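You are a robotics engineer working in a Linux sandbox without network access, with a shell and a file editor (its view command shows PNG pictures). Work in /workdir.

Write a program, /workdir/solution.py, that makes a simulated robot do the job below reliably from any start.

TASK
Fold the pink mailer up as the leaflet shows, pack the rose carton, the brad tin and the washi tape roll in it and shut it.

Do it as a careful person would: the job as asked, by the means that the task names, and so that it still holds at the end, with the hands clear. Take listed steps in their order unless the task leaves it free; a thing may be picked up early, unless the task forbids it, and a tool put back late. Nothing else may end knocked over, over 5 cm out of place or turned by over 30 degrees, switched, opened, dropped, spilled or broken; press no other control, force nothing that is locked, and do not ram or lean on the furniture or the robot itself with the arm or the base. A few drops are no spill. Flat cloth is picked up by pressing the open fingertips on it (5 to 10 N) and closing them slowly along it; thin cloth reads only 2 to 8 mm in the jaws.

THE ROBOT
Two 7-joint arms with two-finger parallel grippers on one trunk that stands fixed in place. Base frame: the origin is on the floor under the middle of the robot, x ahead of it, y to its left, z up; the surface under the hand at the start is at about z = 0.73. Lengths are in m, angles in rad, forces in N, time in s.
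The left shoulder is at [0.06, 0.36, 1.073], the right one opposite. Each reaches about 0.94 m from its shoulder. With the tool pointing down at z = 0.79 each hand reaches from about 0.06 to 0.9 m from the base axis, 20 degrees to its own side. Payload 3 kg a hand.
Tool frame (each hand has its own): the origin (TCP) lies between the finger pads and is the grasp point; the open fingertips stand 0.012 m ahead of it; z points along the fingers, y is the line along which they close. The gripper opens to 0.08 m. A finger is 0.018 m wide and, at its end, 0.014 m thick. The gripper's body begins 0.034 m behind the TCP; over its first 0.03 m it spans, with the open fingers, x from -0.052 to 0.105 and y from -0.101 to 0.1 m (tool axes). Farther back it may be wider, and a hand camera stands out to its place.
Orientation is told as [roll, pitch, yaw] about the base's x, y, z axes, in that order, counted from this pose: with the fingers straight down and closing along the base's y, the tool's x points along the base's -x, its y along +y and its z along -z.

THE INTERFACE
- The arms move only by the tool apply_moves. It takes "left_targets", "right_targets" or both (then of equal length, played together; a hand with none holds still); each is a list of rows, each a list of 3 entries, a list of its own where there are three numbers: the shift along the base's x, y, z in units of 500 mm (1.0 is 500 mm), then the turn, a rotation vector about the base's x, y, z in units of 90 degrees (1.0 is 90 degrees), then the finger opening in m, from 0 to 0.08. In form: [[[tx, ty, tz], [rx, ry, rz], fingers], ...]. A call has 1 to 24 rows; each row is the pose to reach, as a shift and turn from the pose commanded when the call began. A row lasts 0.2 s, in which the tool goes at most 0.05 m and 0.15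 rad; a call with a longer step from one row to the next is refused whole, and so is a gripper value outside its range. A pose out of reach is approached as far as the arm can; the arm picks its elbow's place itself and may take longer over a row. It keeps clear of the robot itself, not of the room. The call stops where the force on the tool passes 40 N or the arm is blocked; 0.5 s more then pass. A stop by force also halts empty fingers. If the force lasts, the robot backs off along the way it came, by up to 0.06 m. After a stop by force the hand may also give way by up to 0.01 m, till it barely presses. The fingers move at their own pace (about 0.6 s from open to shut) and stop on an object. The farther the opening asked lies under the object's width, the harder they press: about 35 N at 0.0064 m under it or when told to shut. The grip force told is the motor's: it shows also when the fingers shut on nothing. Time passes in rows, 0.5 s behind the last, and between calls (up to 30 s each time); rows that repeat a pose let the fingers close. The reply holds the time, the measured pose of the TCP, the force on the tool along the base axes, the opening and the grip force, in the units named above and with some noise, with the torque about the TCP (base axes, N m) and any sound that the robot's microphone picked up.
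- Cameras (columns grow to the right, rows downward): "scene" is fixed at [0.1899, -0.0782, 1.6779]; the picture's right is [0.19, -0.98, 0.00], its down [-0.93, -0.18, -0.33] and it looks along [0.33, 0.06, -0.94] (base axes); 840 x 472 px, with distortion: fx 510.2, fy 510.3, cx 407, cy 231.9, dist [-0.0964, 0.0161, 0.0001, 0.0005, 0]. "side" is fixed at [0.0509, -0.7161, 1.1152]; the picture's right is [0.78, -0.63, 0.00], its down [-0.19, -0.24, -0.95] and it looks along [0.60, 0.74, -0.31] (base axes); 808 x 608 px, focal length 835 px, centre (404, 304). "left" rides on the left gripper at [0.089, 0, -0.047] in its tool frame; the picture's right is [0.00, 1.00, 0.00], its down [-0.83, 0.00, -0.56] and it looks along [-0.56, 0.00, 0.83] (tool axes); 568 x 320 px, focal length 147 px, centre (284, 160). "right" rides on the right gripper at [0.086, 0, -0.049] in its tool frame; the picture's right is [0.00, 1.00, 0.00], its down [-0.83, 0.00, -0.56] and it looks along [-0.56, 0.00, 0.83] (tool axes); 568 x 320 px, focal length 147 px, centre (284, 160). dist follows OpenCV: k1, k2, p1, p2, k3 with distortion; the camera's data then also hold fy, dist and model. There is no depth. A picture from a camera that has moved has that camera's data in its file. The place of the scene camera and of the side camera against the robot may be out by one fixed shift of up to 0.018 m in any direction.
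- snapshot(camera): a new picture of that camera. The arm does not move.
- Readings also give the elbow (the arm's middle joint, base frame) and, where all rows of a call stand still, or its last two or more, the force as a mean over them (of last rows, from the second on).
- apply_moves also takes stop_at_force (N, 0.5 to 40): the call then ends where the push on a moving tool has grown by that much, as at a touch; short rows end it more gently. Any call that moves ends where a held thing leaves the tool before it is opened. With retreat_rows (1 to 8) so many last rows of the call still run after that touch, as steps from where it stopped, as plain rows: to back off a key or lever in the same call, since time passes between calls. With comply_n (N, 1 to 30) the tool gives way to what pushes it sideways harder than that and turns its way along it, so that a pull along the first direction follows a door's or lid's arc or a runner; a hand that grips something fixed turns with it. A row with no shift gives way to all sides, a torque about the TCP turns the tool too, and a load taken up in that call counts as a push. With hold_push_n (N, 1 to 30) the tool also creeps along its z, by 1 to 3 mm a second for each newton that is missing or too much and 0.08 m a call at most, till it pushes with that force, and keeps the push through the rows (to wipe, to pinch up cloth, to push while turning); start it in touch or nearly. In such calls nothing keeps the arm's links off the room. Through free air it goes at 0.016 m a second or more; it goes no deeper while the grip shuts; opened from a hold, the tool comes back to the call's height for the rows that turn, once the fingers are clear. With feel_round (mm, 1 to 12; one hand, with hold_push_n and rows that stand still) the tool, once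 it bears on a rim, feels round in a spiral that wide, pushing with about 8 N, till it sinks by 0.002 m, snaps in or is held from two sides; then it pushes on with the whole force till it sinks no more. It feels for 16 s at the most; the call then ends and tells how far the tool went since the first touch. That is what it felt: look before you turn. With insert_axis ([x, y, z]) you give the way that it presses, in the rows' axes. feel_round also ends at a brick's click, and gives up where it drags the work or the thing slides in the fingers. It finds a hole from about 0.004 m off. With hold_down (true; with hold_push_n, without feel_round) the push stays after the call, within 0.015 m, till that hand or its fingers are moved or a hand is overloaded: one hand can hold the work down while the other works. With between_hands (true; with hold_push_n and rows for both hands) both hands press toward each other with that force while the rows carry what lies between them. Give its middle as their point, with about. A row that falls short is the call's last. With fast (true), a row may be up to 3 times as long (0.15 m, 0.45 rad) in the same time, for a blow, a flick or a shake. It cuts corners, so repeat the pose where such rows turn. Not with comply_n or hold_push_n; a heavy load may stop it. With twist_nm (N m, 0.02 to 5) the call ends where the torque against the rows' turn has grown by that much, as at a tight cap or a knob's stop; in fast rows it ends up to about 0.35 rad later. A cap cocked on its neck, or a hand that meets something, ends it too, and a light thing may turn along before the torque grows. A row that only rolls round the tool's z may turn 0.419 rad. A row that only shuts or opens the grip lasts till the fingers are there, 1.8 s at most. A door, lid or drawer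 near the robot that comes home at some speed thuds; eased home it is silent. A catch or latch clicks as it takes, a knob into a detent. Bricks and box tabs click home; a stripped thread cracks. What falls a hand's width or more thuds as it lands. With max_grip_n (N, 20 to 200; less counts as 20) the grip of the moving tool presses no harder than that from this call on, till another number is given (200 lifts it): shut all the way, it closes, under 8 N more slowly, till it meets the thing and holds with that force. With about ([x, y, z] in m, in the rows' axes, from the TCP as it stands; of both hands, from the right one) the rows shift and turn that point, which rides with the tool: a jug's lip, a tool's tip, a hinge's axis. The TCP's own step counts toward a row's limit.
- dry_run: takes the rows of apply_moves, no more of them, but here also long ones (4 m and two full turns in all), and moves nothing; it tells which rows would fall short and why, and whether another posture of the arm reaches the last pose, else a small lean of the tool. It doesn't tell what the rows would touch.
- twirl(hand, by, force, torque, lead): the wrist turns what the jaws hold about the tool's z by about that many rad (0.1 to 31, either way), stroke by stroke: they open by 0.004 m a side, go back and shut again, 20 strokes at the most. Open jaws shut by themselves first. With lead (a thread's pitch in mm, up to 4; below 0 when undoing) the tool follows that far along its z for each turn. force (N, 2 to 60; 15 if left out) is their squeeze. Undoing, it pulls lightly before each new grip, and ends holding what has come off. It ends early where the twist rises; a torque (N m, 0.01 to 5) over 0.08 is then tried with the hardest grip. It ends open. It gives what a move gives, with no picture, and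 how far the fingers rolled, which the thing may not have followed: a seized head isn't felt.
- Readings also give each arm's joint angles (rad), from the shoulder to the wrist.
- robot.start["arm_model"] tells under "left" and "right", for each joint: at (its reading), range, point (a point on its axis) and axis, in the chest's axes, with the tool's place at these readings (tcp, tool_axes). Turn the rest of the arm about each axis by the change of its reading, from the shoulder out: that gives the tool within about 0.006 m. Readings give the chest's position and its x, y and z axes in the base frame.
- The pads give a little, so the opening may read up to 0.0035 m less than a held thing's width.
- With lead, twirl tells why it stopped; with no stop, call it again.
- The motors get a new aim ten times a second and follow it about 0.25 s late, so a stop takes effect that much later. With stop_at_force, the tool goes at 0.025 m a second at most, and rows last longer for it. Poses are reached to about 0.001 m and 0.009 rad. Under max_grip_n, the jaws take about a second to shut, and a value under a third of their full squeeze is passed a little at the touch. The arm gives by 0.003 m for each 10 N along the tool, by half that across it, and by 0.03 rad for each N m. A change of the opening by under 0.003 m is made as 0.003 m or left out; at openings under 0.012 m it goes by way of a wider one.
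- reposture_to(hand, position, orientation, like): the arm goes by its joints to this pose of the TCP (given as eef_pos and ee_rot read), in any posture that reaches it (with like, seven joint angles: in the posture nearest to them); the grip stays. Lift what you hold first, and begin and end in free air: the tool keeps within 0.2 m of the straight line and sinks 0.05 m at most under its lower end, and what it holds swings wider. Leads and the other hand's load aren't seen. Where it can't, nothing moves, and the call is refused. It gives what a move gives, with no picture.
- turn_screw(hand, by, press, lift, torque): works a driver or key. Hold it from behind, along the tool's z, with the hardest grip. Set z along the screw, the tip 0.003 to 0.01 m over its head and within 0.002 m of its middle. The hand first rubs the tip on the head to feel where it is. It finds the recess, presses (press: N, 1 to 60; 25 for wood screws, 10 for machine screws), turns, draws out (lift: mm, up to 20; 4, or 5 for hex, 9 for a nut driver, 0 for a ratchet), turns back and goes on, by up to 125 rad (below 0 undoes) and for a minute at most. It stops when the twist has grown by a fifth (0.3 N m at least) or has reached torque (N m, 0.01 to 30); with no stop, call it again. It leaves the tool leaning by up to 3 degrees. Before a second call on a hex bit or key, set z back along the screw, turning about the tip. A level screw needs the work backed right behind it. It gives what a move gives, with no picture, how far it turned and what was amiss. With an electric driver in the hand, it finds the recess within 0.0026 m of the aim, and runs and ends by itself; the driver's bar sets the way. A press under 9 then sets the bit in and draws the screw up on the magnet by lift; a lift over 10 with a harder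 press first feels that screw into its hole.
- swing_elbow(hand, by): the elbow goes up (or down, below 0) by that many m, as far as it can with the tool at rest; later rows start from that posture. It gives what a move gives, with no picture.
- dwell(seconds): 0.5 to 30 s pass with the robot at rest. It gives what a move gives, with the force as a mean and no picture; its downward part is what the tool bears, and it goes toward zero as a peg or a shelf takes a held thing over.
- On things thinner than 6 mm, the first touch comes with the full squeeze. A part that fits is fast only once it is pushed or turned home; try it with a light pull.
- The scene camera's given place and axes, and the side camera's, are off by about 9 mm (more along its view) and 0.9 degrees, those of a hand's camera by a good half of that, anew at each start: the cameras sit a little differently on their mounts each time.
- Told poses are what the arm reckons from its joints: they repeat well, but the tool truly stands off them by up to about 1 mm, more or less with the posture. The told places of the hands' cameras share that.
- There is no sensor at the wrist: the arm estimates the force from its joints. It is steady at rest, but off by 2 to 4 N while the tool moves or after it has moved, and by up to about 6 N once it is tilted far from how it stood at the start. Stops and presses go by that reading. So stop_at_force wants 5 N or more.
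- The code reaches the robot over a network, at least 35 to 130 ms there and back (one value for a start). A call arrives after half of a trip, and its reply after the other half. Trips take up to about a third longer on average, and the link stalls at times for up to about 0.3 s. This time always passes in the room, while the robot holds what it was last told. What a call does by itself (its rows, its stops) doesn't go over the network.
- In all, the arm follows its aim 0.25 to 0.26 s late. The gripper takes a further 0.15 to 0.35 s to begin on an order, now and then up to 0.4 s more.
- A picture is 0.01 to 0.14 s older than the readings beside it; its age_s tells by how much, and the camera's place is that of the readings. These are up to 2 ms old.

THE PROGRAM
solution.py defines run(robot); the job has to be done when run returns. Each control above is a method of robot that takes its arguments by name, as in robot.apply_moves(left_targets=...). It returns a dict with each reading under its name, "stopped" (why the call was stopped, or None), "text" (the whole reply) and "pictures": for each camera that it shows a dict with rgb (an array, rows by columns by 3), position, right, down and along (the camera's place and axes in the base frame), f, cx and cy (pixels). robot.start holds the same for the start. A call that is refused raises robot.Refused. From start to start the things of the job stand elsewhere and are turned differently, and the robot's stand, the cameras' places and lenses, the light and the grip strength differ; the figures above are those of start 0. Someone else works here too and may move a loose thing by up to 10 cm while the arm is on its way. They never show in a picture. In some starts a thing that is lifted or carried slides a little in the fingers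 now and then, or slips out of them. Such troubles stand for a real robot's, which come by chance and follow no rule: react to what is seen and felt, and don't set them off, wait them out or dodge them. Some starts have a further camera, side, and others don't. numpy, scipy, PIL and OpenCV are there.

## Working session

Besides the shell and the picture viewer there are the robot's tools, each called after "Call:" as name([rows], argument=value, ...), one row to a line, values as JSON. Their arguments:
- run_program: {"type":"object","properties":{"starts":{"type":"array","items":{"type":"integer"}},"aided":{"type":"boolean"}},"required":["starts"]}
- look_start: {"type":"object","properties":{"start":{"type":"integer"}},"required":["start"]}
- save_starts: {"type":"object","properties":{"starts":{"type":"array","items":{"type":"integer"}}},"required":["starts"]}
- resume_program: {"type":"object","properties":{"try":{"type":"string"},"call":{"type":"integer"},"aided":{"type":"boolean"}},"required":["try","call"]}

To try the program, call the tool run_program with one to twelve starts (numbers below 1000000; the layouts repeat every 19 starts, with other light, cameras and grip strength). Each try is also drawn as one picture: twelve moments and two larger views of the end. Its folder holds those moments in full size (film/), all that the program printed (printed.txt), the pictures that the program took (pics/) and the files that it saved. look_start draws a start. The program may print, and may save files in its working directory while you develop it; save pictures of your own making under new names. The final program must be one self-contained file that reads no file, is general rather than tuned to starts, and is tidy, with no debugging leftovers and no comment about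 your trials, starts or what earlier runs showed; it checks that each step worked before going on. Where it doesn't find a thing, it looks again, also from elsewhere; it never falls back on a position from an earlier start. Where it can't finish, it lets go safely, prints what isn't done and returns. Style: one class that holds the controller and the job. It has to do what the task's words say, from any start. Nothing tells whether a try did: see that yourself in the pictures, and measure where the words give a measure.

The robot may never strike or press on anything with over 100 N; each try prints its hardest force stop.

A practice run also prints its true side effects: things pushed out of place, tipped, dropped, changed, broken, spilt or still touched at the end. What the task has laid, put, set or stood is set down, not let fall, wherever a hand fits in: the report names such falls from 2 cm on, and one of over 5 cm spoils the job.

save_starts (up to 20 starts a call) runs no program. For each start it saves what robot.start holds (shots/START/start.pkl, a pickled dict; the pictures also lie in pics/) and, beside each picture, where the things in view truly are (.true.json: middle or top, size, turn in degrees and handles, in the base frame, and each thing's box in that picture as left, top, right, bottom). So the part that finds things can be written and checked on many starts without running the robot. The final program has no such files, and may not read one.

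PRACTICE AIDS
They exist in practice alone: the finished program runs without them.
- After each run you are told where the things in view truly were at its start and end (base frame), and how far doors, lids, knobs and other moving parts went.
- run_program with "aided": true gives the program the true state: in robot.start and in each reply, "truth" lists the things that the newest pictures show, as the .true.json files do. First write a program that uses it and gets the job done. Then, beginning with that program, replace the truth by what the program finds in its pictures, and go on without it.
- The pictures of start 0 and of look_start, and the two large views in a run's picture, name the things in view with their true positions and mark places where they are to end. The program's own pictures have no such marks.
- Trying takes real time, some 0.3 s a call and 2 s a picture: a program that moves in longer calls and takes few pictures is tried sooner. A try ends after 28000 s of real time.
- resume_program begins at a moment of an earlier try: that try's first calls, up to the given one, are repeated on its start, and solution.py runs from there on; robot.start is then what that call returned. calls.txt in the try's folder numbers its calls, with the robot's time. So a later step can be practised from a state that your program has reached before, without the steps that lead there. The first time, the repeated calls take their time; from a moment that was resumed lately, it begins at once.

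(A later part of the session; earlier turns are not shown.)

Call:
run_program(starts=[197,198,199,200,201,202,203,204,205,206,207,215])

```text
start 197: the program ran to its end; ended at 987 s after 654 calls; force stops 0; side effects: none; picture: runs/087_start197/film.png
truly, at the start (base frame, m): pink mailer middle [0.542, -0.197, 0.731], turned -74.0 degrees; rose carton middle [0.576, 0.264, 0.746], turned 51.0 degrees; pink mailer inside top [0.545, -0.196, 0.733], turned -74.0 degrees; brad tin middle [0.64, 0.201, 0.746], turned 45.0 degrees; washi tape roll middle [0.704, 0.137, 0.746], turned 45.0 degrees; pink mailer right back ear middle [0.644, -0.274, 0.731], turned to 0.0 degrees (shut 90.0, open 0.0); pink mailer right outer wall middle [0.572, -0.303, 0.731], turned to -0.0 degrees (shut 90.0, open 0.0); pink mailer right wall top middle [0.58, -0.331, 0.731], turned to -0.0 degrees (shut 90.0, open 0.0); pink mailer back wall middle [0.617, -0.175, 0.731], turned to -0.0 degrees (shut 90.0, open 0.0); pink mailer right lid wing middle [0.716, -0.242, 0.731], turned to 0.0 degrees (shut 90.0, open 0.0); pink mailer right inner wall middle [0.588, -0.359, 0.731], turned to -0.0 degrees (shut 90.0, open 0.0); pink mailer lid middle [0.69, -0.154, 0.731], turned to -0.0 degrees (shut 90.0, open 0.0); pink mailer right front ear middle [0.496, -0.317, 0.731], turned to -0.0 degrees (shut 90.0, open 0.0); pink mailer front wall middle [0.467, -0.219, 0.731], turned to 0.0 degrees (shut 90.0, open 0.0); pink mailer tuck flap middle [0.76, -0.134, 0.731], turned to -0.0 degrees (shut 90.0, open 0.0); pink mailer left back ear middle [0.587, -0.078, 0.731], turned to 0.0 degrees (shut 90.0, open 0.0)
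truly, at the end (base frame, m): pink mailer middle [0.472, -0.117, 0.731], turned -92.0 degrees; rose carton middle [0.49, -0.08, 0.743], turned 180.0 degrees; pink mailer inside top [0.476, -0.117, 0.733], turned -92.0 degrees; brad tin middle [0.495, -0.141, 0.743], turned 41.0 degrees; washi tape roll middle [0.455, -0.122, 0.743], turned 42.0 degrees; pink mailer left wall top middle [0.475, -0.037, 0.784], turned to 94.7 degrees (shut 90.0, open 0.0); pink mailer right wall top middle [0.47, -0.197, 0.785], turned to 90.1 degrees (shut 90.0, open 0.0); pink mailer left outer wall middle [0.475, -0.034, 0.758], turned to 89.5 degrees (shut 90.0, open 0.0); pink mailer right outer wall middle [0.47, -0.201, 0.758], turned to 89.5 degrees (shut 90.0, open 0.0); pink mailer left lid wing middle [0.476, -0.046, 0.763], turned to 93.0 degrees (shut 90.0, open 0.0); pink mailer right inner wall middle [0.47, -0.193, 0.759], turned to 89.1 degrees (shut 90.0, open 0.0); pink mailer left inner wall middle [0.475, -0.041, 0.758], turned to 84.5 degrees (shut 90.0, open 0.0); pink mailer left front ear middle [0.446, -0.036, 0.757], turned to 89.4 degrees (shut 90.0, open 0.0); pink mailer right lid wing middle [0.471, -0.185, 0.764], turned to 103.3 degrees (shut 90.0, open 0.0); pink mailer right back ear middle [0.498, -0.198, 0.756], turned to 89.4 degrees (shut 90.0, open 0.0); pink mailer right front ear middle [0.44, -0.196, 0.757], turned to 89.4 degrees (shut 90.0, open 0.0)
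truly, parts that move: pink mailer right back ear turns from 90 (shut) to 0 (open) degrees: 0 at the start, -11.5 to 116.2 on the way, 89.4 at the end; pink mailer right outer wall turns from 90 (shut) to 0 (open) degrees: -0 at the start, -0.1 to 90.6 on the way, 89.5 at the end; pink mailer right wall top turns from 90 (shut) to 0 (open) degrees: -0 at the start, -0 to 98.8 on the way, 90.1 at the end; pink mailer back wall turns from 90 (shut) to 0 (open) degrees: -0 at the start, -0 to 149.1 on the way, 91.2 at the end; pink mailer right lid wing turns from 90 (shut) to 0 (open) degrees: 0 at the start, -0.2 to 172 on the way, 103.3 at the end; pink mailer right inner wall turns from 90 (shut) to 0 (open) degrees: -0 at the start, -0 to 99.3 on the way, 89.1 at the end; pink mailer lid turns from 90 (shut) to 0 (open) degrees: -0 at the start, -65.3 to 91.5 on the way, 91.5 at the end; pink mailer right front ear turns from 90 (shut) to 0 (open) degrees: -0 at the start, -22 to 115.7 on the way, 89.4 at the end
While trying to pack the washi tape roll: the washi tape roll did not get down into the box
While trying to pack the washi tape roll: the washi tape roll did not get down into the box
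While trying to pack the washi tape roll: the washi tape roll did not get down into the box
The mailer is folded, packed and shut.

start 198: the program ran to its end; ended at 974 s after 685 calls; force stops 1, the hardest at 40 N; side effects: none; picture: runs/087_start198/film.png
truly, at the start (base frame, m): pink mailer middle [0.42, -0.23, 0.731], turned -39.0 degrees; rose carton middle [0.389, 0.141, 0.746], turned 92.0 degrees; pink mailer inside top [0.422, -0.226, 0.733], turned -39.0 degrees; brad tin middle [0.479, 0.134, 0.746], turned 86.0 degrees; washi tape roll middle [0.568, 0.127, 0.746], turned 86.0 degrees; small project board middle [0.479, 0.134, 0.733], turned 86.0 degrees; pink mailer right back ear middle [0.547, -0.234, 0.731], turned to 0.0 degrees (shut 90.0, open 0.0); pink mailer right wall top middle [0.529, -0.317, 0.731], turned to -0.0 degrees (shut 90.0, open 0.0); pink mailer right inner wall middle [0.551, -0.336, 0.731], turned to -0.0 degrees (shut 90.0, open 0.0); pink mailer right outer wall middle [0.505, -0.299, 0.731], turned to -0.0 degrees (shut 90.0, open 0.0); pink mailer tuck flap middle [0.562, -0.053, 0.731], turned to -0.0 degrees (shut 90.0, open 0.0); pink mailer right lid wing middle [0.588, -0.166, 0.731], turned to 0.0 degrees (shut 90.0, open 0.0); pink mailer right front ear middle [0.451, -0.353, 0.731], turned to -0.0 degrees (shut 90.0, open 0.0); pink mailer back wall middle [0.469, -0.169, 0.731], turned to -0.0 degrees (shut 90.0, open 0.0); pink mailer lid middle [0.517, -0.109, 0.731], turned to -0.0 degrees (shut 90.0, open 0.0); pink mailer left lid wing middle [0.446, -0.052, 0.731], turned to 0.0 degrees (shut 90.0, open 0.0)
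truly, at the end (base frame, m): pink mailer middle [0.463, -0.165, 0.731], turned -89.0 degrees; rose carton middle [0.451, -0.132, 0.743], turned -169.0 degrees; pink mailer inside top [0.467, -0.165, 0.733], turned -89.0 degrees; brad tin middle [0.491, -0.188, 0.743], turned 85.0 degrees; washi tape roll middle [0.435, 0.072, 0.746], turned 76.0 degrees; pink mailer left lid wing middle [0.552, -0.073, 0.818], turned to -1.5 degrees (shut 90.0, open 0.0); pink mailer right lid wing middle [0.554, -0.255, 0.819], turned to 0.1 degrees (shut 90.0, open 0.0); pink mailer left wall top middle [0.462, -0.085, 0.785], turned to 90.2 degrees (shut 90.0, open 0.0); pink mailer right wall top middle [0.464, -0.245, 0.784], turned to 90.6 degrees (shut 90.0, open 0.0); pink mailer left outer wall middle [0.462, -0.081, 0.758], turned to 89.5 degrees (shut 90.0, open 0.0); pink mailer right outer wall middle [0.464, -0.248, 0.758], turned to 89.5 degrees (shut 90.0, open 0.0); pink mailer left inner wall middle [0.463, -0.088, 0.759], turned to 89.0 degrees (shut 90.0, open 0.0); pink mailer right inner wall middle [0.464, -0.241, 0.759], turned to 88.6 degrees (shut 90.0, open 0.0); pink mailer left back ear middle [0.492, -0.084, 0.757], turned to 89.4 degrees (shut 90.0, open 0.0); pink mailer right front ear middle [0.435, -0.245, 0.757], turned to 89.4 degrees (shut 90.0, open 0.0); pink mailer right back ear middle [0.493, -0.245, 0.757], turned to 89.4 degrees (shut 90.0, open 0.0)
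truly, parts that move: pink mailer right back ear turns from 90 (shut) to 0 (open) degrees: 0 at the start, -11.3 to 114.8 on the way, 89.4 at the end; pink mailer right wall top turns from 90 (shut) to 0 (open) degrees: -0 at the start, -0 to 98.9 on the way, 90.6 at the end; pink mailer right inner wall turns from 90 (shut) to 0 (open) degrees: -0 at the start, -0 to 106.2 on the way, 88.6 at the end; pink mailer right outer wall turns from 90 (shut) to 0 (open) degrees: -0 at the start, -0 to 90.6 on the way, 89.5 at the end; pink mailer tuck flap turns from 90 (shut) to 0 (open) degrees: -0 at the start, -0 to 5.5 on the way, 1.2 at the end; pink mailer right lid wing turns from 90 (shut) to 0 (open) degrees: 0 at the start, 0 to 0.1 on the way, 0.1 at the end; pink mailer right front ear turns from 90 (shut) to 0 (open) degrees: -0 at the start, -21.9 to 116.5 on the way, 89.4 at the end; pink mailer back wall turns from 90 (shut) to 0 (open) degrees: -0 at the start, -0 to 148.9 on the way, 89.4 at the end
While trying to raise the back wall: stopped in row 9 (left hand): the force on the tool passed its limit at 40 N (the readings are from after the stop); the commanded pose is now the measured one
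While trying to pack the washi tape roll: the washi tape roll did not get down into the box
While trying to pack the washi tape roll: the washi tape roll did not get down into the box
While trying to pack the washi tape roll: stopped in row 16 (left hand): the held thing left the tool; the commanded pose is now the measured one
While trying to pack the washi tape roll: the washi tape roll did not get down into the box
While trying to pack the washi tape roll: the washi tape roll did not get down into the box
While trying to pack the washi tape roll: the washi tape roll did not get down into the box
Not done: could not pack the washi tape roll

start 199: the program ran to its end; ended at 787 s after 526 calls; force stops 1, the hardest at 40 N; side effects: none; picture: runs/087_start199/film.png
truly, at the start (base frame, m): pink mailer middle [0.523, -0.247, 0.731], turned -114.0 degrees; rose carton middle [0.543, 0.024, 0.746], turned -174.0 degrees; pink mailer inside top [0.527, -0.249, 0.733], turned -114.0 degrees; brad tin middle [0.544, 0.114, 0.746], turned 180.0 degrees; washi tape roll middle [0.544, 0.204, 0.746], turned 180.0 degrees; small project board middle [0.544, 0.114, 0.733], turned 180.0 degrees; pink mailer front wall middle [0.452, -0.215, 0.731], turned to 0.0 degrees (shut 90.0, open 0.0); pink mailer right front ear middle [0.411, -0.309, 0.731], turned to -0.0 degrees (shut 90.0, open 0.0); pink mailer right outer wall middle [0.478, -0.348, 0.731], turned to -0.0 degrees (shut 90.0, open 0.0); pink mailer right wall top middle [0.466, -0.375, 0.731], turned to -0.0 degrees (shut 90.0, open 0.0); pink mailer back wall middle [0.594, -0.279, 0.731], turned to -0.0 degrees (shut 90.0, open 0.0); pink mailer right inner wall middle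 [0.454, -0.401, 0.731], turned to -0.0 degrees (shut 90.0, open 0.0); pink mailer right back ear middle [0.551, -0.372, 0.731], turned to 0.0 degrees (shut 90.0, open 0.0); pink mailer left inner wall middle [0.592, -0.093, 0.731], turned to -0.0 degrees (shut 90.0, open 0.0); pink mailer left front ear middle [0.495, -0.123, 0.731], turned to -0.0 degrees (shut 90.0, open 0.0); pink mailer left outer wall middle [0.568, -0.147, 0.731], turned to -0.0 degrees (shut 90.0, open 0.0)
truly, at the end (base frame, m): pink mailer middle [0.47, -0.252, 0.732], turned -89.0 degrees; rose carton middle [0.488, -0.213, 0.744], turned -178.0 degrees; pink mailer inside top [0.474, -0.252, 0.733], turned -89.0 degrees; brad tin middle [0.494, -0.276, 0.743], turned 178.0 degrees; washi tape roll middle [0.453, -0.257, 0.743], turned 180.0 degrees; pink mailer left wall top middle [0.468, -0.172, 0.784], turned to 94.9 degrees (shut 90.0, open 0.0); pink mailer right wall top middle [0.472, -0.332, 0.784], turned to 90.9 degrees (shut 90.0, open 0.0); pink mailer left outer wall middle [0.468, -0.169, 0.758], turned to 89.5 degrees (shut 90.0, open 0.0); pink mailer left lid wing middle [0.469, -0.181, 0.763], turned to 91.6 degrees (shut 90.0, open 0.0); pink mailer right outer wall middle [0.472, -0.336, 0.758], turned to 89.5 degrees (shut 90.0, open 0.0); pink mailer left inner wall middle [0.468, -0.176, 0.758], turned to 84.3 degrees (shut 90.0, open 0.0); pink mailer left front ear middle [0.439, -0.173, 0.757], turned to 89.4 degrees (shut 90.0, open 0.0); pink mailer right inner wall middle [0.472, -0.328, 0.759], turned to 88.4 degrees (shut 90.0, open 0.0); pink mailer left back ear middle [0.497, -0.171, 0.756], turned to 89.4 degrees (shut 90.0, open 0.0); pink mailer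 right lid wing middle [0.473, -0.32, 0.764], turned to 103.3 degrees (shut 90.0, open 0.0); pink mailer right front ear middle [0.443, -0.333, 0.757], turned to 89.4 degrees (shut 90.0, open 0.0)
truly, parts that move: pink mailer front wall turns from 90 (shut) to 0 (open) degrees: 0 at the start, 0 to 144.5 on the way, 89.3 at the end; pink mailer right front ear turns from 90 (shut) to 0 (open) degrees: -0 at the start, -20.8 to 116.7 on the way, 89.4 at the end; pink mailer right outer wall turns from 90 (shut) to 0 (open) degrees: -0 at the start, -0 to 90.6 on the way, 89.5 at the end; pink mailer right wall top turns from 90 (shut) to 0 (open) degrees: -0 at the start, -0 to 99.3 on the way, 90.9 at the end; pink mailer back wall turns from 90 (shut) to 0 (open) degrees: -0 at the start, -0 to 149.1 on the way, 91.1 at the end; pink mailer right inner wall turns from 90 (shut) to 0 (open) degrees: -0 at the start, -0 to 100 on the way, 88.4 at the end; pink mailer right back ear turns from 90 (shut) to 0 (open) degrees: 0 at the start, -13.6 to 117.6 on the way, 89.4 at the end; pink mailer left inner wall turns from 90 (shut) to 0 (open) degrees: -0 at the start, -0 to 100 on the way, 84.3 at the end
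The mailer is folded, packed and shut.

start 200: the program ran to its end; ended at 866 s after 586 calls; force stops 2, the hardest at 41 N; side effects: none; picture: runs/087_start200/film.png
truly, at the start (base frame, m): pink mailer middle [0.334, -0.061, 0.731], turned -78.0 degrees; rose carton middle [0.476, 0.39, 0.746], turned 4.0 degrees; pink mailer inside top [0.338, -0.06, 0.733], turned -78.0 degrees; brad tin middle [0.472, 0.3, 0.746], turned -2.0 degrees; washi tape roll middle [0.469, 0.21, 0.746], turned -2.0 degrees; mailer leaflet middle [0.756, -0.04, 0.863], turned -84.0 degrees; pink mailer right lid wing middle [0.504, -0.119, 0.731], turned to 0.0 degrees (shut 90.0, open 0.0); pink mailer tuck flap middle [0.556, -0.015, 0.731], turned to -0.0 degrees (shut 90.0, open 0.0); pink mailer lid middle [0.485, -0.03, 0.731], turned to -0.0 degrees (shut 90.0, open 0.0); pink mailer right back ear middle [0.429, -0.146, 0.731], turned to 0.0 degrees (shut 90.0, open 0.0); small project board middle [0.472, 0.3, 0.733], turned -2.0 degrees; pink mailer back wall middle [0.41, -0.045, 0.731], turned to -0.0 degrees (shut 90.0, open 0.0); pink mailer left lid wing middle [0.467, 0.06, 0.731], turned to 0.0 degrees (shut 90.0, open 0.0); pink mailer right outer wall middle [0.356, -0.169, 0.731], turned to -0.0 degrees (shut 90.0, open 0.0); pink mailer right wall top middle [0.362, -0.198, 0.731], turned to -0.0 degrees (shut 90.0, open 0.0); pink mailer right inner wall middle [0.368, -0.226, 0.731], turned to -0.0 degrees (shut 90.0, open 0.0)
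truly, at the end (base frame, m): pink mailer middle [0.464, -0.068, 0.732], turned -90.0 degrees; rose carton middle [0.484, -0.03, 0.744], turned 0.0 degrees; pink mailer inside top [0.468, -0.068, 0.733], turned -90.0 degrees; brad tin middle [0.489, -0.093, 0.743], turned -4.0 degrees; washi tape roll middle [0.448, -0.074, 0.743], turned -3.0 degrees; pink mailer left wall top middle [0.464, 0.012, 0.784], turned to 94.9 degrees (shut 90.0, open 0.0); pink mailer right wall top middle [0.464, -0.149, 0.785], turned to 89.6 degrees (shut 90.0, open 0.0); pink mailer left outer wall middle [0.464, 0.015, 0.758], turned to 89.5 degrees (shut 90.0, open 0.0); pink mailer left lid wing middle [0.465, 0.003, 0.763], turned to 92.0 degrees (shut 90.0, open 0.0); pink mailer left inner wall middle [0.464, 0.008, 0.758], turned to 84.3 degrees (shut 90.0, open 0.0); pink mailer right outer wall middle [0.464, -0.152, 0.758], turned to 89.5 degrees (shut 90.0, open 0.0); pink mailer left front ear middle [0.435, 0.012, 0.757], turned to 89.4 degrees (shut 90.0, open 0.0); pink mailer left back ear middle [0.493, 0.012, 0.756], turned to 89.4 degrees (shut 90.0, open 0.0); pink mailer right inner wall middle [0.464, -0.145, 0.759], turned to 89.6 degrees (shut 90.0, open 0.0); pink mailer right lid wing middle [0.464, -0.136, 0.764], turned to 103.3 degrees (shut 90.0, open 0.0); pink mailer right back ear middle [0.492, -0.149, 0.756], turned to 89.4 degrees (shut 90.0, open 0.0)
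truly, parts that move: pink mailer right lid wing turns from 90 (shut) to 0 (open) degrees: 0 at the start, 0 to 172 on the way, 103.3 at the end; pink mailer tuck flap turns from 90 (shut) to 0 (open) degrees: -0 at the start, -0 to 113.7 on the way, 88 at the end; pink mailer lid turns from 90 (shut) to 0 (open) degrees: -0 at the start, -65.5 to 91.5 on the way, 91.5 at the end; pink mailer right back ear turns from 90 (shut) to 0 (open) degrees: 0 at the start, -12.8 to 114 on the way, 89.4 at the end; pink mailer back wall turns from 90 (shut) to 0 (open) degrees: -0 at the start, -0 to 149.8 on the way, 91.2 at the end; pink mailer left lid wing turns from 90 (shut) to 0 (open) degrees: 0 at the start, -1.5 to 172 on the way, 92 at the end; pink mailer right outer wall turns from 90 (shut) to 0 (open) degrees: -0 at the start, -0 to 90.7 on the way, 89.5 at the end; pink mailer right wall top turns from 90 (shut) to 0 (open) degrees: -0 at the start, -0 to 98.9 on the way, 89.6 at the end
While trying to turn the blank: stopped in row 18 (left hand): the force on the tool passed its limit at 41 N (the readings are from after the stop); the commanded pose is now the measured one
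While trying to raise the back wall: stopped in row 3 (right hand): the force on the tool passed its limit at 40 N (the readings are from after the stop); the commanded pose is now the measured one
The mailer is folded, packed and shut.

start 201: the program ran to its end; ended at 801 s after 534 calls; force stops 0; side effects: none; picture: runs/087_start201/film.png
truly, at the start (base frame, m): pink mailer middle [0.486, -0.184, 0.731], turned 154.0 degrees; rose carton middle [0.538, 0.083, 0.746], turned -136.0 degrees; pink mailer inside top [0.484, -0.188, 0.733], turned 154.0 degrees; brad tin middle [0.483, 0.155, 0.746], turned -142.0 degrees; washi tape roll middle [0.428, 0.226, 0.746], turned -142.0 degrees; small project board middle [0.483, 0.155, 0.733], turned -142.0 degrees; pink mailer left back ear middle [0.545, -0.297, 0.731], turned to 0.0 degrees (shut 90.0, open 0.0); pink mailer left outer wall middle [0.585, -0.232, 0.731], turned to -0.0 degrees (shut 90.0, open 0.0); pink mailer left wall top middle [0.612, -0.245, 0.731], turned to -0.0 degrees (shut 90.0, open 0.0); pink mailer left inner wall middle [0.638, -0.257, 0.731], turned to -0.0 degrees (shut 90.0, open 0.0); pink mailer back wall middle [0.452, -0.255, 0.731], turned to -0.0 degrees (shut 90.0, open 0.0); pink mailer left lid wing middle [0.501, -0.363, 0.731], turned to 0.0 degrees (shut 90.0, open 0.0); pink mailer left front ear middle [0.611, -0.159, 0.731], turned to -0.0 degrees (shut 90.0, open 0.0); pink mailer lid middle [0.419, -0.323, 0.731], turned to -0.0 degrees (shut 90.0, open 0.0); pink mailer front wall middle [0.52, -0.114, 0.731], turned to 0.0 degrees (shut 90.0, open 0.0); pink mailer right back ear middle [0.361, -0.209, 0.731], turned to 0.0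 degrees (shut 90.0, open 0.0)
truly, at the end (base frame, m): pink mailer middle [0.47, -0.219, 0.732], turned -91.0 degrees; rose carton middle [0.492, -0.181, 0.744], turned 0.0 degrees; pink mailer inside top [0.474, -0.219, 0.733], turned -91.0 degrees; brad tin middle [0.494, -0.244, 0.743], turned -148.0 degrees; washi tape roll middle [0.454, -0.223, 0.743], turned -147.0 degrees; pink mailer left wall top middle [0.471, -0.138, 0.784], turned to 94.9 degrees (shut 90.0, open 0.0); pink mailer right wall top middle [0.468, -0.299, 0.785], turned to 90.0 degrees (shut 90.0, open 0.0); pink mailer left outer wall middle [0.471, -0.135, 0.758], turned to 89.5 degrees (shut 90.0, open 0.0); pink mailer right outer wall middle [0.468, -0.302, 0.758], turned to 89.5 degrees (shut 90.0, open 0.0); pink mailer left lid wing middle [0.472, -0.148, 0.763], turned to 92.9 degrees (shut 90.0, open 0.0); pink mailer left inner wall middle [0.471, -0.142, 0.758], turned to 84.3 degrees (shut 90.0, open 0.0); pink mailer left front ear middle [0.441, -0.138, 0.757], turned to 89.4 degrees (shut 90.0, open 0.0); pink mailer right inner wall middle [0.468, -0.295, 0.759], turned to 89.2 degrees (shut 90.0, open 0.0); pink mailer right lid wing middle [0.469, -0.286, 0.764], turned to 103.3 degrees (shut 90.0, open 0.0); pink mailer right front ear middle [0.439, -0.298, 0.757], turned to 89.4 degrees (shut 90.0, open 0.0); pink mailer left back ear middle [0.5, -0.139, 0.756], turned to 89.4 degrees (shut 90.0, open 0.0)
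truly, parts that move: pink mailer left back ear turns from 90 (shut) to 0 (open) degrees: 0 at the start, -30.5 to 110.6 on the way, 89.4 at the end; pink mailer left outer wall turns from 90 (shut) to 0 (open) degrees: -0 at the start, -0 to 90.5 on the way, 89.5 at the end; pink mailer left wall top turns from 90 (shut) to 0 (open) degrees: -0 at the start, -0 to 98.2 on the way, 94.9 at the end; pink mailer left inner wall turns from 90 (shut) to 0 (open) degrees: -0 at the start, -0 to 108.8 on the way, 84.3 at the end; pink mailer back wall turns from 90 (shut) to 0 (open) degrees: -0 at the start, -0 to 150.4 on the way, 90.8 at the end; pink mailer left lid wing turns from 90 (shut) to 0 (open) degrees: 0 at the start, -1.5 to 172 on the way, 92.9 at the end; pink mailer left front ear turns from 90 (shut) to 0 (open) degrees: -0 at the start, -20.3 to 112.9 on the way, 89.4 at the end; pink mailer lid turns from 90 (shut) to 0 (open) degrees: -0 at the start, -67.4 to 91.5 on the way, 91.5 at the end
The mailer is folded, packed and shut.

start 202: the program ran to its end; ended at 865 s after 556 calls; force stops 0; side effects: none; picture: runs/087_start202/film.png
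truly, at the start (base frame, m): pink mailer middle [0.421, -0.175, 0.731], turned -114.0 degrees; rose carton middle [0.578, 0.179, 0.746], turned -94.0 degrees; pink mailer inside top [0.425, -0.177, 0.733], turned -114.0 degrees; brad tin middle [0.489, 0.194, 0.746], turned -100.0 degrees; washi tape roll middle [0.401, 0.209, 0.746], turned -100.0 degrees; pink mailer left back ear middle [0.532, -0.112, 0.731], turned to 0.0 degrees (shut 90.0, open 0.0); pink mailer back wall middle [0.493, -0.207, 0.731], turned to -0.0 degrees (shut 90.0, open 0.0); pink mailer left outer wall middle [0.465, -0.074, 0.731], turned to -0.0 degrees (shut 90.0, open 0.0); pink mailer left lid wing middle [0.6, -0.154, 0.731], turned to 0.0 degrees (shut 90.0, open 0.0); pink mailer left wall top middle [0.477, -0.047, 0.731], turned to -0.0 degrees (shut 90.0, open 0.0); pink mailer lid middle [0.563, -0.237, 0.731], turned to -0.0 degrees (shut 90.0, open 0.0); pink mailer left inner wall middle [0.489, -0.02, 0.731], turned to -0.0 degrees (shut 90.0, open 0.0); pink mailer left front ear middle [0.392, -0.051, 0.731], turned to -0.0 degrees (shut 90.0, open 0.0); pink mailer front wall middle [0.35, -0.144, 0.731], turned to 0.0 degrees (shut 90.0, open 0.0); pink mailer right back ear middle [0.45, -0.3, 0.731], turned to 0.0 degrees (shut 90.0, open 0.0); pink mailer tuck flap middle [0.629, -0.266, 0.731], turned to -0.0 degrees (shut 90.0, open 0.0)
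truly, at the end (base frame, m): pink mailer middle [0.472, -0.107, 0.732], turned -90.0 degrees; rose carton middle [0.494, -0.068, 0.744], turned 1.0 degrees; pink mailer inside top [0.476, -0.107, 0.733], turned -90.0 degrees; brad tin middle [0.498, -0.131, 0.743], turned -101.0 degrees; washi tape roll middle [0.458, -0.112, 0.743], turned -100.0 degrees; pink mailer left wall top middle [0.472, -0.027, 0.784], turned to 94.9 degrees (shut 90.0, open 0.0); pink mailer right wall top middle [0.473, -0.187, 0.785], turned to 89.8 degrees (shut 90.0, open 0.0); pink mailer left outer wall middle [0.472, -0.024, 0.758], turned to 89.5 degrees (shut 90.0, open 0.0); pink mailer left lid wing middle [0.473, -0.035, 0.764], turned to 89.9 degrees (shut 90.0, open 0.0); pink mailer right outer wall middle [0.473, -0.191, 0.758], turned to 89.5 degrees (shut 90.0, open 0.0); pink mailer left inner wall middle [0.472, -0.031, 0.758], turned to 84.3 degrees (shut 90.0, open 0.0); pink mailer right inner wall middle [0.473, -0.184, 0.759], turned to 89.4 degrees (shut 90.0, open 0.0); pink mailer right lid wing middle [0.474, -0.175, 0.764], turned to 103.3 degrees (shut 90.0, open 0.0); pink mailer left front ear middle [0.443, -0.027, 0.757], turned to 89.4 degrees (shut 90.0, open 0.0); pink mailer right front ear middle [0.444, -0.188, 0.757], turned to 89.4 degrees (shut 90.0, open 0.0); pink mailer left back ear middle [0.501, -0.027, 0.756], turned to 89.4 degrees (shut 90.0, open 0.0)
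truly, parts that move: pink mailer left back ear turns from 90 (shut) to 0 (open) degrees: 0 at the start, -24.1 to 112.8 on the way, 89.4 at the end; pink mailer back wall turns from 90 (shut) to 0 (open) degrees: -0 at the start, -0 to 148 on the way, 90.4 at the end; pink mailer left outer wall turns from 90 (shut) to 0 (open) degrees: -0 at the start, -0.6 to 90.5 on the way, 89.5 at the end; pink mailer left lid wing turns from 90 (shut) to 0 (open) degrees: 0 at the start, -1.4 to 172 on the way, 89.9 at the end; pink mailer left wall top turns from 90 (shut) to 0 (open) degrees: -0 at the start, -0 to 99.2 on the way, 94.9 at the end; pink mailer lid turns from 90 (shut) to 0 (open) degrees: -0 at the start, -63.3 to 91.5 on the way, 91.5 at the end; pink mailer left inner wall turns from 90 (shut) to 0 (open) degrees: -0 at the start, -0 to 108.4 on the way, 84.3 at the end; pink mailer left front ear turns from 90 (shut) to 0 (open) degrees: -0 at the start, -23 to 113.6 on the way, 89.4 at the end
The mailer is folded, packed and shut.

start 203: the program ran to its end; ended at 863 s after 561 calls; force stops 2, the hardest at 40 N; side effects: none; picture: runs/087_start203/film.png
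truly, at the start (base frame, m): pink mailer middle [0.475, -0.059, 0.731], turned -173.0 degrees; rose carton middle [0.489, 0.405, 0.746], turned -5.0 degrees; pink mailer inside top [0.476, -0.063, 0.733], turned -173.0 degrees; brad tin middle [0.471, 0.317, 0.746], turned -11.0 degrees; washi tape roll middle [0.454, 0.229, 0.746], turned -11.0 degrees; small project board middle [0.471, 0.317, 0.733], turned -11.0 degrees; pink mailer right outer wall middle [0.366, -0.072, 0.731], turned to -0.0 degrees (shut 90.0, open 0.0); pink mailer right front ear middle [0.365, 0.005, 0.731], turned to -0.0 degrees (shut 90.0, open 0.0); pink mailer front wall middle [0.466, 0.018, 0.731], turned to 0.0 degrees (shut 90.0, open 0.0); pink mailer right wall top middle [0.336, -0.076, 0.731], turned to -0.0 degrees (shut 90.0, open 0.0); pink mailer right inner wall middle [0.307, -0.079, 0.731], turned to -0.0 degrees (shut 90.0, open 0.0); pink mailer right back ear middle [0.383, -0.147, 0.731], turned to 0.0 degrees (shut 90.0, open 0.0); pink mailer back wall middle [0.484, -0.137, 0.731], turned to -0.0 degrees (shut 90.0, open 0.0); pink mailer left front ear middle [0.568, 0.029, 0.731], turned to -0.0 degrees (shut 90.0, open 0.0); pink mailer left outer wall middle [0.584, -0.046, 0.731], turned to -0.0 degrees (shut 90.0, open 0.0); pink mailer right lid wing middle [0.403, -0.224, 0.731], turned to 0.0 degrees (shut 90.0, open 0.0)
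truly, at the end (base frame, m): pink mailer middle [0.467, -0.058, 0.731], turned -91.0 degrees; rose carton middle [0.489, -0.021, 0.743], turned 0.0 degrees; pink mailer inside top [0.471, -0.058, 0.733], turned -91.0 degrees; brad tin middle [0.493, -0.082, 0.743], turned -13.0 degrees; washi tape roll middle [0.451, -0.063, 0.743], turned -13.0 degrees; pink mailer left wall top middle [0.469, 0.022, 0.784], turned to 94.8 degrees (shut 90.0, open 0.0); pink mailer right wall top middle [0.465, -0.139, 0.785], turned to 89.9 degrees (shut 90.0, open 0.0); pink mailer left outer wall middle [0.469, 0.025, 0.758], turned to 89.5 degrees (shut 90.0, open 0.0); pink mailer right outer wall middle [0.465, -0.142, 0.758], turned to 89.5 degrees (shut 90.0, open 0.0); pink mailer left lid wing middle [0.469, 0.013, 0.763], turned to 92.8 degrees (shut 90.0, open 0.0); pink mailer left inner wall middle [0.468, 0.018, 0.758], turned to 84.4 degrees (shut 90.0, open 0.0); pink mailer left front ear middle [0.439, 0.022, 0.757], turned to 89.4 degrees (shut 90.0, open 0.0); pink mailer right inner wall middle [0.465, -0.135, 0.759], turned to 89.4 degrees (shut 90.0, open 0.0); pink mailer right lid wing middle [0.466, -0.126, 0.764], turned to 103.3 degrees (shut 90.0, open 0.0); pink mailer right front ear middle [0.436, -0.138, 0.757], turned to 89.4 degrees (shut 90.0, open 0.0); pink mailer left back ear middle [0.497, 0.021, 0.756], turned to 89.4 degrees (shut 90.0, open 0.0)
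truly, parts that move: pink mailer right outer wall turns from 90 (shut) to 0 (open) degrees: -0 at the start, -0 to 90.7 on the way, 89.5 at the end; pink mailer right front ear turns from 90 (shut) to 0 (open) degrees: -0 at the start, -21.6 to 117 on the way, 89.4 at the end; pink mailer front wall turns from 90 (shut) to 0 (open) degrees: 0 at the start, 0 to 144.8 on the way, 89.3 at the end; pink mailer right wall top turns from 90 (shut) to 0 (open) degrees: -0 at the start, -0 to 97.5 on the way, 89.9 at the end; pink mailer right inner wall turns from 90 (shut) to 0 (open) degrees: -0 at the start, -0 to 108.8 on the way, 89.4 at the end; pink mailer right back ear turns from 90 (shut) to 0 (open) degrees: 0 at the start, -10.3 to 113.1 on the way, 89.4 at the end; pink mailer back wall turns from 90 (shut) to 0 (open) degrees: -0 at the start, -0 to 139.3 on the way, 91.2 at the end; pink mailer left front ear turns from 90 (shut) to 0 (open) degrees: -0 at the start, -21.6 to 114 on the way, 89.4 at the end
While trying to raise the back wall: stopped in row 1 (right hand): the force on the tool passed its limit at 40 N (the readings are from after the stop); the commanded pose is now the measured one
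While trying to raise the back wall: stopped in row 4 (left hand): the force on the tool passed its limit at 40 N (the readings are from after the stop); the commanded pose is now the measured one
The mailer is folded, packed and shut.

start 204: the program ran to its end; ended at 841 s after 540 calls; force stops 0; side effects: none; picture: runs/087_start204/film.png
truly, at the start (base frame, m): pink mailer middle [0.479, -0.14, 0.731], turned -40.0 degrees; rose carton middle [0.452, 0.185, 0.746], turned 156.0 degrees; pink mailer inside top [0.482, -0.137, 0.733], turned -40.0 degrees; brad tin middle [0.497, 0.263, 0.746], turned 150.0 degrees; washi tape roll middle [0.542, 0.341, 0.746], turned 150.0 degrees; pink mailer right inner wall middle [0.608, -0.249, 0.731], turned to -0.0 degrees (shut 90.0, open 0.0); pink mailer right wall top middle [0.586, -0.23, 0.731], turned to -0.0 degrees (shut 90.0, open 0.0); pink mailer right outer wall middle [0.563, -0.211, 0.731], turned to -0.0 degrees (shut 90.0, open 0.0); small project board middle [0.497, 0.263, 0.733], turned 150.0 degrees; pink mailer right back ear middle [0.607, -0.147, 0.731], turned to 0.0 degrees (shut 90.0, open 0.0); pink mailer right front ear middle [0.508, -0.264, 0.731], turned to -0.0 degrees (shut 90.0, open 0.0); pink mailer right lid wing middle [0.649, -0.08, 0.731], turned to 0.0 degrees (shut 90.0, open 0.0); pink mailer back wall middle [0.53, -0.08, 0.731], turned to -0.0 degrees (shut 90.0, open 0.0); pink mailer front wall middle [0.429, -0.199, 0.731], turned to 0.0 degrees (shut 90.0, open 0.0); pink mailer left lid wing middle [0.51, 0.038, 0.731], turned to 0.0 degrees (shut 90.0, open 0.0); pink mailer lid middle [0.579, -0.022, 0.731], turned to -0.0 degrees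 (shut 90.0, open 0.0)
truly, at the end (base frame, m): pink mailer middle [0.47, -0.106, 0.731], turned -92.0 degrees; rose carton middle [0.49, -0.069, 0.743], turned 179.0 degrees; pink mailer inside top [0.474, -0.106, 0.733], turned -92.0 degrees; brad tin middle [0.494, -0.132, 0.743], turned 146.0 degrees; washi tape roll middle [0.454, -0.111, 0.743], turned 147.0 degrees; pink mailer left wall top middle [0.473, -0.026, 0.784], turned to 94.8 degrees (shut 90.0, open 0.0); pink mailer right wall top middle [0.467, -0.186, 0.785], turned to 89.8 degrees (shut 90.0, open 0.0); pink mailer left outer wall middle [0.473, -0.022, 0.758], turned to 89.5 degrees (shut 90.0, open 0.0); pink mailer right outer wall middle [0.467, -0.189, 0.758], turned to 89.5 degrees (shut 90.0, open 0.0); pink mailer left lid wing middle [0.474, -0.035, 0.763], turned to 91.8 degrees (shut 90.0, open 0.0); pink mailer left front ear middle [0.444, -0.025, 0.757], turned to 89.4 degrees (shut 90.0, open 0.0); pink mailer left inner wall middle [0.473, -0.03, 0.758], turned to 84.4 degrees (shut 90.0, open 0.0); pink mailer right inner wall middle [0.467, -0.182, 0.759], turned to 89.4 degrees (shut 90.0, open 0.0); pink mailer right lid wing middle [0.468, -0.173, 0.764], turned to 103.3 degrees (shut 90.0, open 0.0); pink mailer right front ear middle [0.437, -0.185, 0.757], turned to 89.4 degrees (shut 90.0, open 0.0); pink mailer right back ear middle [0.495, -0.187, 0.756], turned to 89.4 degrees (shut 90.0, open 0.0)
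truly, parts that move: pink mailer right inner wall turns from 90 (shut) to 0 (open) degrees: -0 at the start, -0 to 105.9 on the way, 89.4 at the end; pink mailer right wall top turns from 90 (shut) to 0 (open) degrees: -0 at the start, -0 to 99 on the way, 89.8 at the end; pink mailer right outer wall turns from 90 (shut) to 0 (open) degrees: -0 at the start, -0.1 to 90.8 on the way, 89.5 at the end; pink mailer right back ear turns from 90 (shut) to 0 (open) degrees: 0 at the start, -11.1 to 115 on the way, 89.4 at the end; pink mailer right front ear turns from 90 (shut) to 0 (open) degrees: -0 at the start, -21.7 to 114.8 on the way, 89.4 at the end; pink mailer right lid wing turns from 90 (shut) to 0 (open) degrees: 0 at the start, -0.1 to 172 on the way, 103.3 at the end; pink mailer back wall turns from 90 (shut) to 0 (open) degrees: -0 at the start, -0 to 148.9 on the way, 91.2 at the end; pink mailer front wall turns from 90 (shut) to 0 (open) degrees: 0 at the start, 0 to 144.9 on the way, 89.1 at the end
The mailer is folded, packed and shut.

start 205: the program ran to its end; ended at 861 s after 554 calls; force stops 0; side effects: none; picture: runs/087_start205/film.png
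truly, at the start (base frame, m): pink mailer middle [0.501, -0.248, 0.731], turned -101.0 degrees; rose carton middle [0.662, 0.045, 0.746], turned -142.0 degrees; pink mailer inside top [0.505, -0.249, 0.733], turned -101.0 degrees; brad tin middle [0.615, 0.121, 0.746], turned -148.0 degrees; washi tape roll middle [0.567, 0.198, 0.746], turned -148.0 degrees; pink mailer back wall middle [0.578, -0.263, 0.731], turned to -0.0 degrees (shut 90.0, open 0.0); pink mailer right back ear middle [0.556, -0.363, 0.731], turned to 0.0 degrees (shut 90.0, open 0.0); pink mailer right outer wall middle [0.479, -0.356, 0.731], turned to -0.0 degrees (shut 90.0, open 0.0); pink mailer right wall top middle [0.473, -0.385, 0.731], turned to -0.0 degrees (shut 90.0, open 0.0); pink mailer front wall middle [0.425, -0.233, 0.731], turned to 0.0 degrees (shut 90.0, open 0.0); pink mailer lid middle [0.652, -0.278, 0.731], turned to -0.0 degrees (shut 90.0, open 0.0); pink mailer right lid wing middle [0.635, -0.368, 0.731], turned to 0.0 degrees (shut 90.0, open 0.0); pink mailer right front ear middle [0.406, -0.333, 0.731], turned to -0.0 degrees (shut 90.0, open 0.0); pink mailer right inner wall middle [0.468, -0.414, 0.731], turned to -0.0 degrees (shut 90.0, open 0.0); pink mailer left back ear middle [0.596, -0.163, 0.731], turned to 0.0 degrees (shut 90.0, open 0.0); pink mailer left outer wall middle [0.523, -0.14, 0.731], turned to -0.0 degrees (shut 90.0, open 0.0)
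truly, at the end (base frame, m): pink mailer middle [0.468, -0.251, 0.732], turned -89.0 degrees; rose carton middle [0.486, -0.212, 0.744], turned -179.0 degrees; pink mailer inside top [0.472, -0.251, 0.733], turned -89.0 degrees; brad tin middle [0.493, -0.273, 0.743], turned -153.0 degrees; washi tape roll middle [0.453, -0.255, 0.743], turned -149.0 degrees; pink mailer right wall top middle [0.47, -0.331, 0.785], turned to 90.4 degrees (shut 90.0, open 0.0); pink mailer left wall top middle [0.466, -0.171, 0.784], turned to 94.9 degrees (shut 90.0, open 0.0); pink mailer left outer wall middle [0.466, -0.168, 0.758], turned to 89.5 degrees (shut 90.0, open 0.0); pink mailer right outer wall middle [0.47, -0.335, 0.758], turned to 89.5 degrees (shut 90.0, open 0.0); pink mailer left lid wing middle [0.467, -0.18, 0.763], turned to 92.2 degrees (shut 90.0, open 0.0); pink mailer right inner wall middle [0.47, -0.327, 0.759], turned to 88.8 degrees (shut 90.0, open 0.0); pink mailer left inner wall middle [0.466, -0.175, 0.758], turned to 84.3 degrees (shut 90.0, open 0.0); pink mailer right front ear middle [0.441, -0.332, 0.757], turned to 89.4 degrees (shut 90.0, open 0.0); pink mailer right lid wing middle [0.471, -0.319, 0.764], turned to 103.3 degrees (shut 90.0, open 0.0); pink mailer left front ear middle [0.437, -0.172, 0.757], turned to 89.4 degrees (shut 90.0, open 0.0); pink mailer left back ear middle [0.495, -0.17, 0.756], turned to 89.4 degrees (shut 90.0, open 0.0)
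truly, parts that move: pink mailer back wall turns from 90 (shut) to 0 (open) degrees: -0 at the start, -0 to 149 on the way, 91.1 at the end; pink mailer right back ear turns from 90 (shut) to 0 (open) degrees: 0 at the start, -11.2 to 113.8 on the way, 89.4 at the end; pink mailer right outer wall turns from 90 (shut) to 0 (open) degrees: -0 at the start, -0.2 to 90.6 on the way, 89.5 at the end; pink mailer right wall top turns from 90 (shut) to 0 (open) degrees: -0 at the start, -0 to 99.1 on the way, 90.4 at the end; pink mailer front wall turns from 90 (shut) to 0 (open) degrees: 0 at the start, 0 to 145 on the way, 89.3 at the end; pink mailer lid turns from 90 (shut) to 0 (open) degrees: -0 at the start, -64.8 to 91.5 on the way, 91.5 at the end; pink mailer right lid wing turns from 90 (shut) to 0 (open) degrees: 0 at the start, -0.2 to 172 on the way, 103.3 at the end; pink mailer right front ear turns from 90 (shut) to 0 (open) degrees: -0 at the start, -21.9 to 116.6 on the way, 89.4 at the end
While trying to pack the brad tin: the jaws did not close on the brad tin
The mailer is folded, packed and shut.

start 206: the program ran to its end; ended at 845 s after 561 calls; force stops 1, the hardest at 40 N; side effects: none; picture: runs/087_start206/film.png
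truly, at the start (base frame, m): pink mailer middle [0.371, -0.012, 0.731], turned -91.0 degrees; rose carton middle [0.585, 0.293, 0.746], turned -90.0 degrees; pink mailer inside top [0.375, -0.012, 0.733], turned -91.0 degrees; brad tin middle [0.495, 0.302, 0.746], turned -96.0 degrees; washi tape roll middle [0.406, 0.311, 0.746], turned -96.0 degrees; pink mailer tuck flap middle [0.598, -0.015, 0.731], turned to -0.0 degrees (shut 90.0, open 0.0); pink mailer lid middle [0.525, -0.014, 0.731], turned to -0.0 degrees (shut 90.0, open 0.0); small project board middle [0.495, 0.302, 0.733], turned -96.0 degrees; pink mailer right lid wing middle [0.525, -0.105, 0.731], turned to 0.0 degrees (shut 90.0, open 0.0); mailer leaflet middle [0.797, 0.061, 0.863], turned -85.0 degrees; pink mailer left lid wing middle [0.528, 0.077, 0.731], turned to 0.0 degrees (shut 90.0, open 0.0); pink mailer back wall middle [0.449, -0.013, 0.731], turned to -0.0 degrees (shut 90.0, open 0.0); pink mailer right back ear middle [0.446, -0.115, 0.731], turned to 0.0 degrees (shut 90.0, open 0.0); pink mailer left back ear middle [0.449, 0.089, 0.731], turned to 0.0 degrees (shut 90.0, open 0.0); pink mailer right outer wall middle [0.369, -0.122, 0.731], turned to -0.0 degrees (shut 90.0, open 0.0); pink mailer left outer wall middle [0.373, 0.098, 0.731], turned to -0.0 degrees (shut 90.0, open 0.0)
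truly, at the end (base frame, m): pink mailer middle [0.465, -0.059, 0.732], turned -89.0 degrees; rose carton middle [0.483, -0.021, 0.744], turned 1.0 degrees; pink mailer inside top [0.469, -0.059, 0.733], turned -89.0 degrees; brad tin middle [0.49, -0.085, 0.743], turned -97.0 degrees; washi tape roll middle [0.45, -0.065, 0.743], turned -97.0 degrees; pink mailer left wall top middle [0.463, 0.021, 0.784], turned to 94.9 degrees (shut 90.0, open 0.0); pink mailer right wall top middle [0.466, -0.14, 0.785], turned to 89.5 degrees (shut 90.0, open 0.0); pink mailer left outer wall middle [0.463, 0.024, 0.758], turned to 89.5 degrees (shut 90.0, open 0.0); pink mailer left lid wing middle [0.464, 0.012, 0.763], turned to 92.1 degrees (shut 90.0, open 0.0); pink mailer right outer wall middle [0.466, -0.143, 0.758], turned to 89.5 degrees (shut 90.0, open 0.0); pink mailer left inner wall middle [0.463, 0.017, 0.758], turned to 84.3 degrees (shut 90.0, open 0.0); pink mailer left back ear middle [0.492, 0.021, 0.756], turned to 89.4 degrees (shut 90.0, open 0.0); pink mailer right inner wall middle [0.466, -0.136, 0.759], turned to 89.7 degrees (shut 90.0, open 0.0); pink mailer left front ear middle [0.434, 0.02, 0.757], turned to 89.4 degrees (shut 90.0, open 0.0); pink mailer right lid wing middle [0.467, -0.127, 0.764], turned to 103.3 degrees (shut 90.0, open 0.0); pink mailer right front ear middle [0.437, -0.14, 0.757], turned to 89.4 degrees (shut 90.0, open 0.0)
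truly, parts that move: pink mailer tuck flap turns from 90 (shut) to 0 (open) degrees: -0 at the start, -0 to 109.4 on the way, 88 at the end; pink mailer lid turns from 90 (shut) to 0 (open) degrees: -0 at the start, -65.5 to 91.5 on the way, 91.5 at the end; pink mailer right lid wing turns from 90 (shut) to 0 (open) degrees: 0 at the start, -0.4 to 172 on the way, 103.3 at the end; pink mailer left lid wing turns from 90 (shut) to 0 (open) degrees: 0 at the start, -1.7 to 172 on the way, 92.1 at the end; pink mailer back wall turns from 90 (shut) to 0 (open) degrees: -0 at the start, -0 to 149.9 on the way, 91.2 at the end; pink mailer right back ear turns from 90 (shut) to 0 (open) degrees: 0 at the start, -12.4 to 116 on the way, 89.4 at the end; pink mailer left back ear turns from 90 (shut) to 0 (open) degrees: 0 at the start, -28.7 to 114.2 on the way, 89.4 at the end; pink mailer right outer wall turns from 90 (shut) to 0 (open) degrees: -0 at the start, -0 to 90.8 on the way, 89.5 at the end
While trying to raise the back wall: stopped in row 8 (left hand): the force on the tool passed its limit at 40 N (the readings are from after the stop); the commanded pose is now the measured one
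The mailer is folded, packed and shut.

start 207: the program ran to its end; ended at 825 s after 538 calls; force stops 1, the hardest at 40 N; side effects: none; picture: runs/087_start207/film.png
truly, at the start (base frame, m): pink mailer middle [0.426, -0.082, 0.731], turned -173.0 degrees; rose carton middle [0.472, 0.169, 0.746], turned 177.0 degrees; pink mailer inside top [0.427, -0.086, 0.733], turned -173.0 degrees; brad tin middle [0.486, 0.258, 0.746], turned 171.0 degrees; washi tape roll middle [0.5, 0.347, 0.746], turned 171.0 degrees; pink mailer left inner wall middle [0.594, -0.061, 0.731], turned to -0.0 degrees (shut 90.0, open 0.0); pink mailer left back ear middle [0.537, -0.145, 0.731], turned to 0.0 degrees (shut 90.0, open 0.0); pink mailer left wall top middle [0.565, -0.065, 0.731], turned to -0.0 degrees (shut 90.0, open 0.0); pink mailer left outer wall middle [0.535, -0.068, 0.731], turned to -0.0 degrees (shut 90.0, open 0.0); pink mailer left lid wing middle [0.536, -0.225, 0.731], turned to 0.0 degrees (shut 90.0, open 0.0); pink mailer left front ear middle [0.518, 0.007, 0.731], turned to -0.0 degrees (shut 90.0, open 0.0); pink mailer back wall middle [0.436, -0.159, 0.731], turned to -0.0 degrees (shut 90.0, open 0.0); pink mailer lid middle [0.445, -0.235, 0.731], turned to -0.0 degrees (shut 90.0, open 0.0); pink mailer tuck flap middle [0.454, -0.307, 0.731], turned to -0.0 degrees (shut 90.0, open 0.0); mailer leaflet middle [0.849, 0.123, 0.863], turned -85.0 degrees; pink mailer front wall middle [0.417, -0.004, 0.731], turned to 0.0 degrees (shut 90.0, open 0.0)
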